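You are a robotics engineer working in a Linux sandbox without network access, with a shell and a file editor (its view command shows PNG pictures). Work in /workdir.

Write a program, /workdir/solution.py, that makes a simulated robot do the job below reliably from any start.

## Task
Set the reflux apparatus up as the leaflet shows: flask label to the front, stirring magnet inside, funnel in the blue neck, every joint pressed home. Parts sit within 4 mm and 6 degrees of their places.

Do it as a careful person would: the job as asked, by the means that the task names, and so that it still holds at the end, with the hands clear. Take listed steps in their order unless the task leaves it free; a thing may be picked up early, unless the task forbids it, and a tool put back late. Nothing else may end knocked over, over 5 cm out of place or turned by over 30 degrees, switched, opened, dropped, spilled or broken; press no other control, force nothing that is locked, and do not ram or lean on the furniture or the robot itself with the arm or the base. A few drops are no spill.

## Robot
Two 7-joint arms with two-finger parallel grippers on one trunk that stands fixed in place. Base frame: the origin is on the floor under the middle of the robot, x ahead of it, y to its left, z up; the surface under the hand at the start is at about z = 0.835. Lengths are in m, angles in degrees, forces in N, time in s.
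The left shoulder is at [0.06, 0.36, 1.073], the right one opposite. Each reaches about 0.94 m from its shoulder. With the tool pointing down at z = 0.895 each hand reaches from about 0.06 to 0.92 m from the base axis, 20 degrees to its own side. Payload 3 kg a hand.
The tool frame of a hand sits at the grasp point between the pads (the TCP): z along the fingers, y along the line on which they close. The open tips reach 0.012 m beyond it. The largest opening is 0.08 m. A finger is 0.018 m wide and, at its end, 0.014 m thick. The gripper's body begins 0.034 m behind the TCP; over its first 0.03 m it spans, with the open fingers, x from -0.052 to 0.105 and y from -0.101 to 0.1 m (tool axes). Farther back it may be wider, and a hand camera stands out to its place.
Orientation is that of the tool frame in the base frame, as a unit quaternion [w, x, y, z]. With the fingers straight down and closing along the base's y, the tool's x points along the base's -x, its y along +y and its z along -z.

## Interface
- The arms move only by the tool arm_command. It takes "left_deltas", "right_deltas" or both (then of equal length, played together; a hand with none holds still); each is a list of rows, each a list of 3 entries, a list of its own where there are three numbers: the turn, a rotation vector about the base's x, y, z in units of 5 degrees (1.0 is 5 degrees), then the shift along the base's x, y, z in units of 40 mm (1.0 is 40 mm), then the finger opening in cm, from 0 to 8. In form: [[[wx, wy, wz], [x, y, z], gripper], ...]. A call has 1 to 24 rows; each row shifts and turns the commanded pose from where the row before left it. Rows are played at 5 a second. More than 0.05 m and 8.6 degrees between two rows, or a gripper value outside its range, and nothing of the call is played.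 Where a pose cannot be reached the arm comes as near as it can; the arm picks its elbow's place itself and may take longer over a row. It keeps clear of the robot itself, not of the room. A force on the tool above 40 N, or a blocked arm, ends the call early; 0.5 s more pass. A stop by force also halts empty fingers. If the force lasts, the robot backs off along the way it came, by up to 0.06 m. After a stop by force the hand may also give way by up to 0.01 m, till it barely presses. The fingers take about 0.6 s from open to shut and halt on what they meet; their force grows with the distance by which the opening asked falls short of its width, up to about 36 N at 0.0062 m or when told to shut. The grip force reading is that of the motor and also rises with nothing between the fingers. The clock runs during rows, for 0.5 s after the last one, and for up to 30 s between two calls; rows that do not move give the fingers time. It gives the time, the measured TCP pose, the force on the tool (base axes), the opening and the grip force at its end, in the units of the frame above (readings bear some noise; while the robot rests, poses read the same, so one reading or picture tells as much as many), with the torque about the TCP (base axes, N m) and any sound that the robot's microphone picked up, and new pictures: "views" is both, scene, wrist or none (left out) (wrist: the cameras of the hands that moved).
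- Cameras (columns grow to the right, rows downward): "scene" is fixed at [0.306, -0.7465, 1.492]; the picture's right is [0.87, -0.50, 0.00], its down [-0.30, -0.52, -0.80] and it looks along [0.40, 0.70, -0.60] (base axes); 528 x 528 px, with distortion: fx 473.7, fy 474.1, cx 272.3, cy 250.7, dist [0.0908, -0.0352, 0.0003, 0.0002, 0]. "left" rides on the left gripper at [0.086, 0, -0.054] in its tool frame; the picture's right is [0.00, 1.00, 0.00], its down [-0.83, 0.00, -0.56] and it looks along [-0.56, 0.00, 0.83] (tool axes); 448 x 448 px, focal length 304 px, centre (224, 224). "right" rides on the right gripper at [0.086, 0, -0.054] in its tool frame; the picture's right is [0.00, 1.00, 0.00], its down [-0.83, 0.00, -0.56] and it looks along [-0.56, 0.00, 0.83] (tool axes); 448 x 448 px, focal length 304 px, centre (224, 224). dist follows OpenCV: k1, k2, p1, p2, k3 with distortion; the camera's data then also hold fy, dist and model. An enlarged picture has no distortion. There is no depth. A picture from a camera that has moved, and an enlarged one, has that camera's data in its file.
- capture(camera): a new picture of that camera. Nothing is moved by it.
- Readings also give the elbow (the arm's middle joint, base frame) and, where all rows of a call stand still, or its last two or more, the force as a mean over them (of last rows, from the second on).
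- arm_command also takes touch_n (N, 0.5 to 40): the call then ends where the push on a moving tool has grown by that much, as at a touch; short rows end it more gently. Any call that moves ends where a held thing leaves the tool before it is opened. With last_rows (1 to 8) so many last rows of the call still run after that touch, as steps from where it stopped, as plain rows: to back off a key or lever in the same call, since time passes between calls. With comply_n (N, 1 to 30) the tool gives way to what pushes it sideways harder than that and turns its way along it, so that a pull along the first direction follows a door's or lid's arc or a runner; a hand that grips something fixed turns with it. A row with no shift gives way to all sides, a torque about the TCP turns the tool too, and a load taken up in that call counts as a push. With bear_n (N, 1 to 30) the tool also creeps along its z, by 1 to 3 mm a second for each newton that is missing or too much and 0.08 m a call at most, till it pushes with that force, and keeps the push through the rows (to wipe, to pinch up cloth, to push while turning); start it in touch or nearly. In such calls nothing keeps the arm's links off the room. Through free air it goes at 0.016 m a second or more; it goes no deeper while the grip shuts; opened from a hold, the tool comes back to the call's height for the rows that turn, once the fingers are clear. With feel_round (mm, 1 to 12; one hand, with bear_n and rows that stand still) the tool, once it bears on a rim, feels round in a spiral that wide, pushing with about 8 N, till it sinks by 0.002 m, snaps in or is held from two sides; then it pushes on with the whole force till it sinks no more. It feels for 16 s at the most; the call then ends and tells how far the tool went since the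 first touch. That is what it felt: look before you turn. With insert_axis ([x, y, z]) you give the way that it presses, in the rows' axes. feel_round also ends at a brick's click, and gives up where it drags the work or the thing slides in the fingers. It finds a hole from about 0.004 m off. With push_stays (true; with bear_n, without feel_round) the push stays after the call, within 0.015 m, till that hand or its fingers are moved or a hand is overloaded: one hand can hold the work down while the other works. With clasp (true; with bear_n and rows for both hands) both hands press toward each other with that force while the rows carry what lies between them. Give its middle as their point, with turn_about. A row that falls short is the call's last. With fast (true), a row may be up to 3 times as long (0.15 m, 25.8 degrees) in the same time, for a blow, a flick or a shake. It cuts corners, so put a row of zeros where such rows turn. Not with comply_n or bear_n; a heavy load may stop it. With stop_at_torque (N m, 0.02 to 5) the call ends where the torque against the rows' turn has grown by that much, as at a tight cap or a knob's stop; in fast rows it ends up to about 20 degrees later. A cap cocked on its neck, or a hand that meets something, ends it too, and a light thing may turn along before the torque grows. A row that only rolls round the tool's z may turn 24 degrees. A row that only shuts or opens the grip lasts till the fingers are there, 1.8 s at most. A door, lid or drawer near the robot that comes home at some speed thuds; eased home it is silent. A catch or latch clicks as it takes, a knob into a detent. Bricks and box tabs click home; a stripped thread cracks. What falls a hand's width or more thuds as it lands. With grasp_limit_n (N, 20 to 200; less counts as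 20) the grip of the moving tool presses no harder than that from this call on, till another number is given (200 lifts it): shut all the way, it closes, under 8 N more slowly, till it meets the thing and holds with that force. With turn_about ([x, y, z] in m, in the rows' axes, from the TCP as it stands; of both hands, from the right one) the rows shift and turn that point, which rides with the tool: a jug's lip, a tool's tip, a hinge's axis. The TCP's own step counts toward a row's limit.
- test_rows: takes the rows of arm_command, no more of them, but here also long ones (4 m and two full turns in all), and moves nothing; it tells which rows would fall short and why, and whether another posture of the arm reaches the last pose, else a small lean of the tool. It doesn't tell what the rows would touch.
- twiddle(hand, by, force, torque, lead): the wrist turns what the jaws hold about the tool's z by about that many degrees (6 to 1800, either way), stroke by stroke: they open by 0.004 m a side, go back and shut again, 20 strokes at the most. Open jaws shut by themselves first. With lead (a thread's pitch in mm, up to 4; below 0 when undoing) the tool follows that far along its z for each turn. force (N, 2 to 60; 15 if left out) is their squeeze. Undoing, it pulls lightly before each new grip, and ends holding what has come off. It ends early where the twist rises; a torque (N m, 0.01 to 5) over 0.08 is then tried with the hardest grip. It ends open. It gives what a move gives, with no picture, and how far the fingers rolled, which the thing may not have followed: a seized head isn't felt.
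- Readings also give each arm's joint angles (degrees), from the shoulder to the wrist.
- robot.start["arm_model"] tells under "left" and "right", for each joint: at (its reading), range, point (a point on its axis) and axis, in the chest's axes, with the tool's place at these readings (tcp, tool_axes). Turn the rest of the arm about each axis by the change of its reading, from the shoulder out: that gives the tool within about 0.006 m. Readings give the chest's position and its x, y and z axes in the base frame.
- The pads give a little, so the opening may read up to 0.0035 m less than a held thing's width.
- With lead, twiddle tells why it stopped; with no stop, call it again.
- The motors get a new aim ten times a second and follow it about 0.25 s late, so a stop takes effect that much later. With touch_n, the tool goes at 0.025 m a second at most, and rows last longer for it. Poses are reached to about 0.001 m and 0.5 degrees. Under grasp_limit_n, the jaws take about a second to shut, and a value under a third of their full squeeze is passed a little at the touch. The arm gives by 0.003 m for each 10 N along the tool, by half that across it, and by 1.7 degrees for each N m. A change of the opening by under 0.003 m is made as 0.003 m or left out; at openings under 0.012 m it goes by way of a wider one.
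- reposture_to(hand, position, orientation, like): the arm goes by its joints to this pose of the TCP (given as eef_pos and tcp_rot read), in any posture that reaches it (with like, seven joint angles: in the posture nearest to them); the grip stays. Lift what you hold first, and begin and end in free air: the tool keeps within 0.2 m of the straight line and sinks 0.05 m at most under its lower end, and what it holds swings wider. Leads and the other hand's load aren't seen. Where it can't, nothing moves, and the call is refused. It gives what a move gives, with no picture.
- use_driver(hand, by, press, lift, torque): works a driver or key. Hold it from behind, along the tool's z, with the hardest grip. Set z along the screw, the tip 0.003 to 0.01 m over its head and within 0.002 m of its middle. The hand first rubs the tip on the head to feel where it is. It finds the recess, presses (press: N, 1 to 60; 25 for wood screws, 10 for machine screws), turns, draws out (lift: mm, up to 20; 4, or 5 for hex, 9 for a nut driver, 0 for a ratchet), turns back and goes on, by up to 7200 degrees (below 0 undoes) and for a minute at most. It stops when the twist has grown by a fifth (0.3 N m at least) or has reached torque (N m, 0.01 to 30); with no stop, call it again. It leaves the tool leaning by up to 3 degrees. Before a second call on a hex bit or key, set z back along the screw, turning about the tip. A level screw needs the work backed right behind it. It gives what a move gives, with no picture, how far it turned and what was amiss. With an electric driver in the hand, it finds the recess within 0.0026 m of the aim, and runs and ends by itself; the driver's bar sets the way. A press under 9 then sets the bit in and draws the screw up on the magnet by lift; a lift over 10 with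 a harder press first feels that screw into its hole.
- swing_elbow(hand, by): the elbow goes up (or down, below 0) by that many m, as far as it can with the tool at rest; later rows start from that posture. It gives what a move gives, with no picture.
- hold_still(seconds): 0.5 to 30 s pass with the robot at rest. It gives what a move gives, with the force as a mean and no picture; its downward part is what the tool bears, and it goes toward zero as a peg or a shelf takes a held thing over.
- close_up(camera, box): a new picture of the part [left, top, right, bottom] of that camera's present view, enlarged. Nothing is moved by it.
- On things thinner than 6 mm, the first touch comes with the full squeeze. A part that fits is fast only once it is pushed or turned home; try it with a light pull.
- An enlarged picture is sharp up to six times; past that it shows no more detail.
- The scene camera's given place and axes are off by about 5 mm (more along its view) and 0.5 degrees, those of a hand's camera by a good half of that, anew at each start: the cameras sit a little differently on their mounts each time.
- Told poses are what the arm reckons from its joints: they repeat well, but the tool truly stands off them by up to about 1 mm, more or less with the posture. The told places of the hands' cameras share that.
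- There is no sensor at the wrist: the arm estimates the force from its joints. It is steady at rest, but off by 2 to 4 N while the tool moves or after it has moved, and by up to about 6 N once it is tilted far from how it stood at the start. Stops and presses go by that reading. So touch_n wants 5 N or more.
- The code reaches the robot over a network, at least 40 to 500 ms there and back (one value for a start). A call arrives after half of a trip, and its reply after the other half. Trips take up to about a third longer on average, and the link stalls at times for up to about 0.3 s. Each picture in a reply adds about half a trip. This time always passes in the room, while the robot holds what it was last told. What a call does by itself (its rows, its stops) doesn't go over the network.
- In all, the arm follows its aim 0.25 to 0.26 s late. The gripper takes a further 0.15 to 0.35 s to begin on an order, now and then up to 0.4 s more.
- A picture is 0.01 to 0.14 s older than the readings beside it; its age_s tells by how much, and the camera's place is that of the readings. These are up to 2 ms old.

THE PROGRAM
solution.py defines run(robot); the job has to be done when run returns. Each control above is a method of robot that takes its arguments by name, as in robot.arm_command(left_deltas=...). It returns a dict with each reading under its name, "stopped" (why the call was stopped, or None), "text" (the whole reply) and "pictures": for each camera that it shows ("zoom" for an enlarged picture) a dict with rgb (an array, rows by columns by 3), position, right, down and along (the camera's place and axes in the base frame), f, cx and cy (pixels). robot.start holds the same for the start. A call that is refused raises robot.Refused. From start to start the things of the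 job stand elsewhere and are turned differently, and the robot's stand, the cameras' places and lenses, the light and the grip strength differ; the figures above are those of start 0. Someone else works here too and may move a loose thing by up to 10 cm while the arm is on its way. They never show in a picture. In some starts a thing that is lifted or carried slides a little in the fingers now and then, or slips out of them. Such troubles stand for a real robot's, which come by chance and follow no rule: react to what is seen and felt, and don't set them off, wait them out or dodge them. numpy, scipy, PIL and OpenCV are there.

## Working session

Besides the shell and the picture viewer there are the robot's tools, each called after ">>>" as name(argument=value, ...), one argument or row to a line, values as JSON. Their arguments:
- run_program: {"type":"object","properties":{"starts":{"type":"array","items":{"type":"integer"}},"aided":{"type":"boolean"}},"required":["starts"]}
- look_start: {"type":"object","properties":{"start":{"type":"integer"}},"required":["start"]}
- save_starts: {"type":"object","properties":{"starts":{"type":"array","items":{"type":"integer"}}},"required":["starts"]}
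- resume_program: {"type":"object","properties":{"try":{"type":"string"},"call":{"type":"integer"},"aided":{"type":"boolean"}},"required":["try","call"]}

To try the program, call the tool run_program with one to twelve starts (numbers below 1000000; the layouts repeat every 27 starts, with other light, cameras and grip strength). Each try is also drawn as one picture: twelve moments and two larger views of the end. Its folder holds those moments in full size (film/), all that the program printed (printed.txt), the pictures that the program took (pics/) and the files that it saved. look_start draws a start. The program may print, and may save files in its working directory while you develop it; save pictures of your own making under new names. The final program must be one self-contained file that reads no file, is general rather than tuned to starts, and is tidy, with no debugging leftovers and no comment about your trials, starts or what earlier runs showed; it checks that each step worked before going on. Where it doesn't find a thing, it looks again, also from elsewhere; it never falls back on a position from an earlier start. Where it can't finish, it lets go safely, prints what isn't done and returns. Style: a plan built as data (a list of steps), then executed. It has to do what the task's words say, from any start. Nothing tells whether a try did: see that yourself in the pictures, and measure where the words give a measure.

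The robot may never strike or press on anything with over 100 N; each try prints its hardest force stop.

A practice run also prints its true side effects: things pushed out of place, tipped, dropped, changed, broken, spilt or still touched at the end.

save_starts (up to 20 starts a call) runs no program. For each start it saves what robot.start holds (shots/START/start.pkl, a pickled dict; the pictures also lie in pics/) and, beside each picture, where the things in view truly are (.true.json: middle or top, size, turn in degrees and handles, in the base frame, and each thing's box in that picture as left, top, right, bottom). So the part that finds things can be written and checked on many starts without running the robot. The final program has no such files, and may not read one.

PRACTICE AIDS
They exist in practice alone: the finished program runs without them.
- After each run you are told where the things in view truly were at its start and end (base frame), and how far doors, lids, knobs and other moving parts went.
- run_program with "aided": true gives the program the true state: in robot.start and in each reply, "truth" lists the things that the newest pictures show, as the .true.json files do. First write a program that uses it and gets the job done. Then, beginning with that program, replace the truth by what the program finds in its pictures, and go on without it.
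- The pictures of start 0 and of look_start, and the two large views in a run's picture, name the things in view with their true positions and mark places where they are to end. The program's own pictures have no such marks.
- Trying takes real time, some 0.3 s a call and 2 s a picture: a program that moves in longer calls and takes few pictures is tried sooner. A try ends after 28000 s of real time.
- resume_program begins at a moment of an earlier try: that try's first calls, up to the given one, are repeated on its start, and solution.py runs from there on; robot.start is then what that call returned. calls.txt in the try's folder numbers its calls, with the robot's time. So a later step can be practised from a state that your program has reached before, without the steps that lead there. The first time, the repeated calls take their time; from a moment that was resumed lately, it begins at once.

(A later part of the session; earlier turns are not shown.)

```bash
cd /workdir; pkill -f dry.py; wc -l src/*.py; ls runs | tail -20
```

```text
   290 src/a_geom.py
   209 src/b_parts.py
   265 src/c_fit.py
   432 src/d_find.py
   122 src/e_arm.py
   101 src/f_world.py
   442 src/g_plan.py
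   173 src/h_rig.py
   259 src/i_bench.py
   489 src/j_job.py
  2782 total
024_start11
025_start11
026_start0
027_start0
027_start11
027_start2
027_start9
028_start0
029_start0
030_start9
031_start9
032_start9
033_start11
034_start0
034_start11
034_start12
034_start2
034_start4
034_start8
dry
```

```bash
cd /workdir; cat src/j_job.py
```

```text
# ---------------------------------------------------------------- the job

GATE = 15 * MM
TOUCH, PRESS, LEAN = 8.0, 30.0, 0.6
UNLOCKED = ("block", "dial", "magnet")


def bearers(name):
    """The joints that bear a push on a part, from the flask's up to its own."""
    return [] if name in UNLOCKED else [*bearers(PARTS[name].host), name]


def seat_in(world, name):
    """Where a part belongs; for the magnet, where it is let go."""
    front = world.pose("block" if name in ("flask", "dial") else "flask")[:3, 0]
    return frame(axes_from(EZ, front) @ turn(EX, 90 * (name == "magnet")),
                 apply(world.pose(PARTS[name].host), PARTS[name].seat[:3, 3]))


class Job(Bench):
    """The handling of the parts."""

    def __init__(self, robot):
        super().__init__(robot)
        self.site = self.source = None
        self.troubles = collections.Counter()
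        self.failed = []

    def creep(self, hand, goal, slack):
        """Move gently to a pose. Gives whether the tool came within the slack of it before it touched anything."""
        reply = self.rig.move(hand, goal, 0.01, gently=6 * MM, touch_n=TOUCH)
        return not reply["stopped"] or separation(self.rig.tool(hand), goal)[0] < slack

    def descend(self, hand, name, goal, slack=4 * MM):
        """Creep from the present pose to one at a part; where something is in the way, go back."""
        start = self.rig.aim[hand]
        if not self.creep(hand, goal, slack):
            self.rig.move(hand, start)
            self.lost.add(name)
            raise Trouble(f"something is in the way at the {name}")

    def take(self, name, hold):
        """Pick a part up."""
        hand, before = hold.hand, self.world.pose(name)
        self.failed.append(hold.tool)
        self.park(OTHER[hand])
        self.rig.grip(hand, hold.opening)
        self.go(hand, shifted(hold.tool, hold.away), hold.q)
        views = self.confirm(hand, name)
        for share in (0.45, 0):
            T = self.world.pose(name)
            tool = carried(name, before, T) @ hold.tool
            grasp = only(inverse(T) @ tool, hold.width)
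            hover = shifted(tool, hold.away)
            if angle_between(before[:3, 2], T[:3, 2]) > 30 or not self.planner.holds(
                    name, T, grasp, self.world, hold.rise, [hand], -0.3 * MM):
                self.rig.move(hand, shifted(hold.tool, hold.away))
                raise Replan
            if share:
                if separation(hover, self.rig.aim[hand])[0] > 2 * MM:
                    self.rig.move(hand, hover)
                self.rig.move(hand, shifted(tool, share * hold.away), rest=1)
                self.confirm(hand, name, earlier=views)
        self.descend(hand, name, tool)
        try:
            self.confirm(hand, name, 1.5 * MM)
            seen = self.world.pose(name)
            stray = apply(carried(name, T, seen), tool[:3, 3]) - tool[:3, 3]
            if np.linalg.norm(stray) > 5 * MM:
                raise Trouble(f"the {name} has moved")
            if np.linalg.norm(stray) > 2 * MM and abs(T[2, 2]) > 0.7:
                self.creep(hand, shifted(tool, stray * (1, 1, 0)), 0)
                T = shifted(T, stray * (1, 1, 0))
            width = self.rig.grip(hand, 0, grasp_limit_n=200)
            if not 1.5 * MM < width < hold.width + 4 * MM:
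                self.lost.add(name)
                raise Trouble(f"the fingers missed the {name}")
        except Trouble:
            self.rig.grip(hand, hold.opening)
            self.rig.move(hand, hover)
            raise
        self.held = Held(hand, name, squeezed(inverse(T) @ self.rig.tool(hand)), width + 2 * MM)
        self.source = hold._replace(tool=self.rig.tool(hand))
        del self.world.things[name]
        self.rig.move(hand, shifted(self.rig.aim[hand], hold.rise * EZ), 0.01, rest=1)
        self.check_grip()
        self.failed.pop()
        if name not in SOFT:
            self.fit_held([self.look_at(hand, name, self.held_pose())])

    def check_grip(self):
        """See that the held part is still between the fingers; else it is lost."""
        if self.held and self.rig.width(self.held.hand) < 0.5 * self.held.width - 1.5 * MM + 1.5 * MM * (self.held.width < 0.01):
            name, T = self.held.name, self.held_pose()
            self.held = None
            self.world.put(name, shifted(T, (TABLE - apply(T, PARTS[name].shape.skin(0.008))[:, 2].min()) * EZ))
            self.lost.add(name)
            raise Trouble(f"the {name} has slipped out of the fingers")

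    def let_go(self, hold, T):
        """Open the fingers at a part's new pose and draw the hand away."""
        hand, name = self.held.hand, self.held.name
        self.rig.relax(hand, self.rig.aim[hand])
        self.rig.grip(hand, hold.opening)
        self.held = None
        self.world.put(name, T)
        self.rig.move(hand, shifted(self.rig.aim[hand], hold.away), 0.01)

    def ways_to(self, T, rise):
        """The ways to bring the held part to a pose, or to one that is like it."""
        hand, name, grasp, width = self.held
        return self.planner.holds(name, T, as_held(name, grasp, width), self.world, rise, [hand], -0.5 * MM)

    def put_down(self, spot=None, zones=()):
        """Lay the held part on the counter: at this pose if it can be, else where there is room, else where it came from."""
        hand, name = self.held.hand, self.held.name
        self.park(OTHER[hand])
        spots = [pose for pose, _ in self.planner.spots(name, self.held_pose(), self.world.joined(dict(zones)), [hand])]
        holds = (hold for T in (spots if spot is None else [spot, *spots])
                 for hold in self.ways_to(shifted(T, 1.5 * MM * EZ), 0.05)[:1])
        for hold in itertools.chain(itertools.islice(holds, 4), [self.source]):
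            with contextlib.suppress(NoWay):
                self.go(hand, shifted(hold.tool, hold.rise * EZ), hold.q)
                break
        else:
            raise Trouble(f"there is no room to put the {name} down")
        self.check_grip()
        self.creep(hand, shifted(hold.tool, -1.5 * MM * EZ), 0)
        self.let_go(hold, shifted(hold.tool, -1.5 * MM * EZ * (hold is not self.source)) @ inverse(self.held.grasp))
        with contextlib.suppress(Trouble):
            self.confirm(hand, name, 5 * MM)
        self.find_lost()

    def nudge(self, name, stroke):
        """Press the shut fingertips on a lying part and slide it along."""
        hand, first = stroke.hand, stroke.tools[0]
        self.park(OTHER[hand])
        self.rig.grip(hand, 0)
        self.go(hand, backed(first, HOVER), stroke.q)
        before = self.world.pose(name)
        self.confirm(hand, name)
        T = self.world.pose(name)
        if angle_between(before[:3, 2], T[:3, 2]) > 8:
            raise Replan
        offset = (self.middle(name) - apply(before, PARTS[name].shape.middle)) * (1, 1, 0)
        self.rig.move(hand, backed(shifted(first, offset), 0.03))
        self.descend(hand, name, shifted(first, offset), 8 * MM)
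        offset[2] = max(self.rig.aim[hand][2, 3] - first[2, 3], 0) - 4 * MM
        for tool in corners(stroke.tools):
            if self.rig.move(hand, shifted(tool, offset), 0.008, touch_n=15)["stopped"]:
                break
        self.world.put(name, frame(p=offset * (1, 1, 0)) @ tool @ inverse(first) @ before)
        self.rig.move(hand, backed(self.rig.aim[hand], HOVER), 0.01)
        with contextlib.suppress(Trouble):
            self.confirm(hand, name, 5 * MM)
        self.find_lost()

    def future(self, name):
        """The world as it will be when it is a part's turn."""
        world = self.world.plus("block", self.world.pose("block") if self.site is None else self.site)
        for other in itertools.takewhile(lambda part: part != name, ORDER):
            if other not in self.tower:
                world.put(other, seat_in(world, other))
        return world

    def picks(self, name, T, spare=False):
        """The ways to pick a part up; those cost more that are like one that has failed."""
        holds = self.planner.picks(name, T, self.world, grasps_of(name, spare))
        offsets = [[separation(hold.tool, tool) for tool in self.failed] for hold in holds]
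        return cheapest_first(holds, [sum(0.7 * ramp(angle, 60, 10) for gap, angle in row if gap < 0.02) for row in offsets])

    def fetch(self, name, aside=False, zones=(), waiting=()):
        """Take a part in a grasp that suits its seat, or just move it aside, to a free spot outside of the zones.

        A part that the fingers cannot get at is slid into the open, or its neighbours are moved away.
        """
        for _ in range(10):
            with contextlib.suppress(Replan):
                if (rest := at_rest(name, self.world.pose(name), self.world)) is not None:
                    self.world.put(name, rest)
                T, future = upright_roll(name, self.world.pose(name)), self.future(name)
                seats = self.planner.holds(name, seat_in(future, name), grasps_of(name), future, PARTS[name].dip + GATE)
                picks = self.picks(name, T)
                pair = None if aside else best_pair(picks, seats)
                if pair and pair[0].cost + pair[1].cost < 2.6:
                    return self.take(name, pair[0])
                if not picks:
                    picks = self.picks(name, T, True)
                    slidable = abs(T[2, 2]) < 0.7 and name not in ("flask", "dial")
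                    stroke = slidable and not (picks and picks[0].cost < 1.6) and self.planner.nudge(name, T, self.world)
                    if stroke and stroke.worth > 1:
                        self.nudge(name, stroke)
                        continue
                cost, hold, spot = self.planner.relay(name, T, picks, seats, self.world, future, dict(zones))
                if pair and pair[0].cost + pair[1].cost < cost + 1.5:
                    return self.take(name, pair[0])
                if hold is None:
                    self.make_room(name, zones, waiting)
                    continue
                self.take(name, hold)
                self.put_down(spot, zones)
                if aside:
                    return
        raise Trouble(f"the {name} cannot be taken in a fitting grasp")

    def make_room(self, name, zones, waiting):
        """Move the neighbour that hems a part in most, or else slide the part as far as it goes."""
        def ease(world):
            return min(hold.cost for spare in (False, True)
                       for hold in [*self.planner.picks(name, T, world, grasps_of(name, spare)), Hold(10, *[None] * 9)])
        T, top = self.world.pose(name), self.middle(name) + np.outer([0, 0.05, 0.1], EZ)
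        gaps = {other: self.world.only(other).clearance(top, np.array([0.03, 0.08, 0.08]), 0.1)
                for other in self.loose() if other not in (name, *waiting)}
        near = [other for other in gaps if gaps[other] < 0.05]
        stroke = self.planner.nudge(name, T, self.world)
        if near and len(waiting) < 2 and (stroke is None or ease(self.world.without(*near)) < 10):
            zones = {**dict(zones), "round the " + name: (Balls(top[:1], np.array([0.12])), np.eye(4))}
            worst = min(near, key=lambda other: gaps[other] + ease(self.world.without(other)))
            return self.fetch(worst, True, zones, (*waiting, name))
        if stroke is None:
            self.lost.add(name)
            raise Hemmed(f"the fingers cannot get at the {name}")
        self.nudge(name, stroke)

    def seat_for_held(self):
        """The held part's seat; a part that has no front may stay turned as it is."""
        seat = seat_in(self.world, self.held.name)
        roll = angle_about(seat[:3, 2], seat[:3, 0], self.held_pose()[:3, 0])
        return seat @ frame(turn(EZ, roll * (PARTS[self.held.name].period != 360)))

    def line_up(self, name):
        """Bring the held part over its host, and set it right by the other hand's camera. Gives its hold at the seat."""
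        hand, rise = self.held.hand, PARTS[name].dip + GATE
        ways = self.ways_to(seat_in(self.world, name), rise)
        if not ways:
            self.put_down()
            raise Replan
        hold = ways[0]
        self.park(OTHER[hand])
        self.go(hand, shifted(hold.tool, rise * EZ), hold.q)
        self.check_grip()
        self.rig.grip(OTHER[hand], OPEN)
        for stations in self.stations(name, seat_in(self.world, name), self.mouth(name)):
            with contextlib.suppress(NoWay):
                for _ in range(4):
                    if not self.observe(name, stations, self.mouth(name)):
                        break
                    stations.reverse()
                    seat = self.seat_for_held()
                    ways = self.planner.holds(name, seat, only(self.held.grasp, self.held.width), self.world, rise, [hand], -MM)
                    distance, angle = separation(self.held_pose(), shifted(seat, rise * EZ))
                    if not ways or angle > 25:
                        raise Replan
                    hold = ways[0]
                    self.rig.move(hand, shifted(hold.tool, rise * EZ), 0.01, rest=1)
                    if distance < 4 * MM and angle < 3:
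                        return hold
        return hold

    def mouth(self, name):
        """The middle of the opening that takes a part."""
        return seat_in(self.world, name)[:3, 3] + (PARTS[name].dip - 0.012 * (name == "magnet")) * EZ

    def open_joints(self):
        """How many of the tower's joints have not snapped home, or have popped since."""
        return sum(name not in UNLOCKED for name in self.tower) - self.rig.snaps + self.rig.pops

    def insert(self, hold):
        """Find the mouth with the held part's tip, and lower it onto its seat. Gives the force that the tool bears idle."""
        rig, hand, name = self.rig, self.held.hand, self.held.name
        gate, dip, stalls = rig.aim[hand], PARTS[name].dip, 0
        idle = rig.sink(hand, shifted(hold.tool, (dip + 2 * MM) * EZ), inverse(self.held.grasp)[:3, 3])
        for _ in range(12):
            left, push = rig.tool(hand)[2, 3] - hold.tool[2, 3], rig.force(hand)[2] - idle[2]
            entered = left < dip - 3 * MM
            if left < 2.5 * MM or (entered and left < 6 * MM and (push > 4 or stalls)):
                return idle
            if stalls > 2:
                break
            if stalls and not entered:
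                rig.feel(hand)
                stalls += 1
            else:
                drop = left - MM if left < 0.012 else min(left - 6 * MM, 0.04)
                stalls += bool(rig.give_way(hand, idle, drop, touch_n=TOUCH)["stopped"])
            self.check_grip()
        rig.move(hand, gate, 0.01)
        raise Trouble(f"the {name} does not go into the {PARTS[name].host}")

    def press(self, hand, idle, joints):
        """Push down, harder and harder, till so many joints have snapped home, and ease off.

        Over a side neck the push leans toward the flask's foot, and it ends at the first sound.
        """
        rig = self.rig
        start, top, snaps, pops = rig.aim[hand], rig.tool(hand)[2, 3], rig.snaps, rig.pops
        foot = seat_in(self.world, "flask")[:3, 3] - start[:3, 3]
        aside = np.hypot(*foot[:2]) > 0.02
        for _ in range(26):
            push, slid = rig.force(hand)[2] - idle[2], top - rig.tool(hand)[2, 3]
            if rig.pops > pops or rig.snaps >= snaps + (1 if aside else joints) or push > PRESS - 4 * aside or slid > 0.01:
                break
            lean = aside * LEAN * (push + 4) * foot / foot[2]
            if rig.give_way(hand, idle + lean, (2 if push < 9 else 1.3) * MM)["stopped"]:
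                break
        rig.relax(hand, start)

    def install(self, name):
        """Fetch a part and press it home in its host."""
        if not self.held:
            self.fetch(name)
        hand, hold = self.held.hand, self.line_up(name)
        gate, snaps, joints = self.rig.aim[hand], self.rig.snaps, self.open_joints() + 1
        idle = self.insert(hold)
        if name not in UNLOCKED and self.rig.snaps == snaps:
            self.press(hand, idle, joints)
            if self.rig.snaps == snaps and self.troubles["snap", name] < 2:
                self.troubles["snap", name] += 1
                self.rig.move(hand, gate, 0.01)
                raise Trouble(f"the {name} does not snap home")
        self.let_go(hold, shifted(self.seat_for_held(), -0.14 * EZ * (name == "magnet")))
        self.tower.append(name)
        with contextlib.suppress(Trouble):
            self.secure(bearers(name))

    def secure(self, doubtful=None):
        """While a joint is open, press the doubtful ones again, from the flask's upward; all of them, if none are named."""
        todo = list(doubtful or [name for name in self.tower if name not in UNLOCKED])
        for _ in range(len(todo) + 6):
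            if self.open_joints() <= 0:
                return
            if not todo:
                break
            name, pops = todo.pop(0), self.rig.pops
            if not self.press_again(name) and name == "flask":
                self.press_again("condenser")
            if self.rig.pops > pops:
                todo = bearers(name) + [other for other in todo if other not in bearers(name)]
        raise Trouble("a joint has not been heard to snap home")

    def press_again(self, name):
        """Take hold of a part of the tower and press it down. Gives whether the fingers could get at it."""
        if name not in self.tower:
            return False
        holds = self.planner.holds(name, self.world.pose(name), grasps_of(name), self.world, 0.01)
        for hold in [hold for hold in holds if np.hypot(*hold.grasp[:2, 3]) < 0.02][:1]:
            hand = hold.hand
            self.park(OTHER[hand])
            self.rig.grip(hand, hold.opening)
            self.go(hand, shifted(hold.tool, hold.away), hold.q)
            arrived = self.creep(hand, hold.tool, 2 * MM)
            if arrived:
                idle = self.rig.force(hand)
                self.rig.grip(hand, 0, grasp_limit_n=200)
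                self.press(hand, idle, min(self.open_joints(), 1 + (name == "condenser")))
                self.rig.grip(hand, hold.opening)
            self.rig.move(hand, shifted(hold.tool, hold.away), 0.01)
            return arrived
        return False

    def block_goal(self):
        """The place for the block, its front toward the robot, for which the fewest parts have to be moved first.

        Gives its pose, the zones to keep free and the parts that lie in its way or that the tower would hem in.
        """
        start, room = self.world.pose("block")[:3, 3], self.world.pose("racks")[:3, 3]
        order = [name for name in ORDER if name in self.loose()]
        picks = {name: self.planner.picks(name, self.world.pose(name), self.world.without("block", *order[:k]))
                 for k, name in enumerate(order)}
        options = []
        for X, Y in grid(0.01, 0.15, 0.24, 0.37, 0.02):
            goal = frame(turn(EZ, 180), room + (X, Y, 0))
            lane = np.linspace(start, goal[:3, 3], 12) + 0.02 * EZ
            zones = {"lane": (Balls(lane, np.r_[np.full(11, 0.095), 0.11]), np.eye(4))}
            tower, blockers = World().plus("block", goal), []
            for name in ORDER:
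                if name in picks:
                    skin = apply(self.world.pose(name), PARTS[name].shape.skin(0.008))
                    roomy = np.linalg.norm(skin - lane[-1], axis=1).min() > 0.17
                    if World(zones).clearance(skin) < 0 or not (self.planner.any_free(picks[name], tower) if picks[name] else roomy):
                        blockers.append(name)
                tower.put(name, seat_in(tower, name))
            tight = self.world.only("racks", "leaflet").clearance(lane[3:], 0.075) < 0
            options.append((len(blockers) + 5 * tight + 8 * abs(goal[0, 3] - 0.68) + 4 * abs(goal[1, 3]), goal, zones, blockers))
        return min(options, key=lambda option: option[0])[1:]

    def set_up(self, name):
        """Clear the way, and drag the block by its rim to where both hands can work on it."""
        self.site, zones, blockers = self.block_goal()
        for blocker in blockers:
            with contextlib.suppress(Hemmed):
                self.fetch(blocker, True, zones)
        self.find(name)
        for _ in range(6):
            distance, angle = separation(self.world.pose(name), self.site)
            if distance < 0.02 and angle < 2.5:
                self.site = None
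                return
            with contextlib.suppress(Replan):
                self.drag(name, self.planner.haul(self.world.pose(name), self.site, self.world))
        raise Trouble("the block does not come to its place")

    def drag(self, name, stroke):
        if stroke is None:
            raise Trouble("the block cannot be moved")
        hand, before = stroke.hand, self.world.pose(name)
        self.park(OTHER[hand])
        self.rig.grip(hand, RIM_OPENING)
        self.go(hand, backed(stroke.tools[0], HOVER), stroke.q)
        self.confirm(hand, name)
        if separation(before, self.world.pose(name))[0] > 4 * MM:
            raise Replan
        self.descend(hand, name, stroke.tools[0])
        try:
            self.confirm(hand, name)
            if not 0.012 < self.rig.grip(hand, 0, grasp_limit_n=28) < 0.03:
                self.lost.add(name)
                raise Trouble("the fingers missed the block's rim")
            for tool in stroke.tools[[0, -1]]:
                self.rig.move(hand, shifted(tool, -3 * MM * EZ), 0.008)
            moved = self.rig.tool(hand) @ inverse(stroke.tools[0]) @ before
            self.put(name, frame(axes_from(EZ, moved[:3, 0]), (*moved[:2, 3], before[2, 3])))
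        finally:
            self.rig.relax(hand, self.rig.tool(hand))
            self.rig.grip(hand, RIM_OPENING)
            self.rig.move(hand, backed(self.rig.aim[hand], HOVER))
        self.confirm(hand, name, 5 * MM)

    def attempt(self, step):
        """Carry a step out, starting over after each trouble. Gives the last trouble if it was not done."""
        for _ in range(step.tries):
            try:
                self.check_grip()
                if self.held and self.held.name != step.part:
                    self.put_down()
                if step.part:
                    self.find(step.part)
                return step.action(self, *filter(None, [step.part]))
            except Trouble as trouble:
                last = trouble
        return last

    def withdraw(self):
        """Put down what is held, and take the hands away."""
        with contextlib.suppress(Trouble):
            self.check_grip()
            if self.held:
                self.put_down()
        if self.held:
            hand = self.held.hand
            self.creep(hand, shifted(self.rig.aim[hand], (TABLE - self.rig.aim[hand][2, 3]) * EZ), 0)
            self.rig.grip(hand, self.held.width + WIDE)
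            self.rig.move(hand, backed(self.rig.aim[hand], HOVER), 0.01)
            self.held = None
        for hand in HANDS:
            with contextlib.suppress(Trouble):
                self.park(hand)


Step = collections.namedtuple("Step", "text action part tries", defaults=(None, 8))
PLAN = [
    Step("find the parts", Job.survey, tries=3),
    Step("set the heating block up", Job.set_up, "block"),
    Step("flask into the block, label to the front", Job.install, "flask"),
    Step("dial thermometer into the block's well", Job.install, "dial"),
    Step("stirring magnet into the flask", Job.install, "magnet"),
    Step("adaptor into the red neck", Job.install, "adaptor"),
    Step("sleeve onto the adaptor", Job.install, "sleeve"),
    Step("stem thermometer through the sleeve", Job.install, "thermometer"),
    Step("funnel into the blue neck", Job.install, "funnel"),
    Step("stopper into the funnel", Job.install, "stopper"),
    Step("condenser into the middle neck", Job.install, "condenser"),
    Step("drying tube onto the condenser", Job.install, "drying tube"),
    Step("bung into the drying tube", Job.install, "bung"),
    Step("every joint pressed home", Job.secure, tries=2),
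]
ORDER = [step.part for step in PLAN if step.action is Job.install]


def run(robot):
    job = Job(robot)
    for k, step in enumerate(PLAN):
        trouble = job.attempt(step)
        if trouble:
            print(f"Not done, because {trouble}: " + "; ".join(step.text for step in PLAN[k:]))
            break
    job.withdraw()
```

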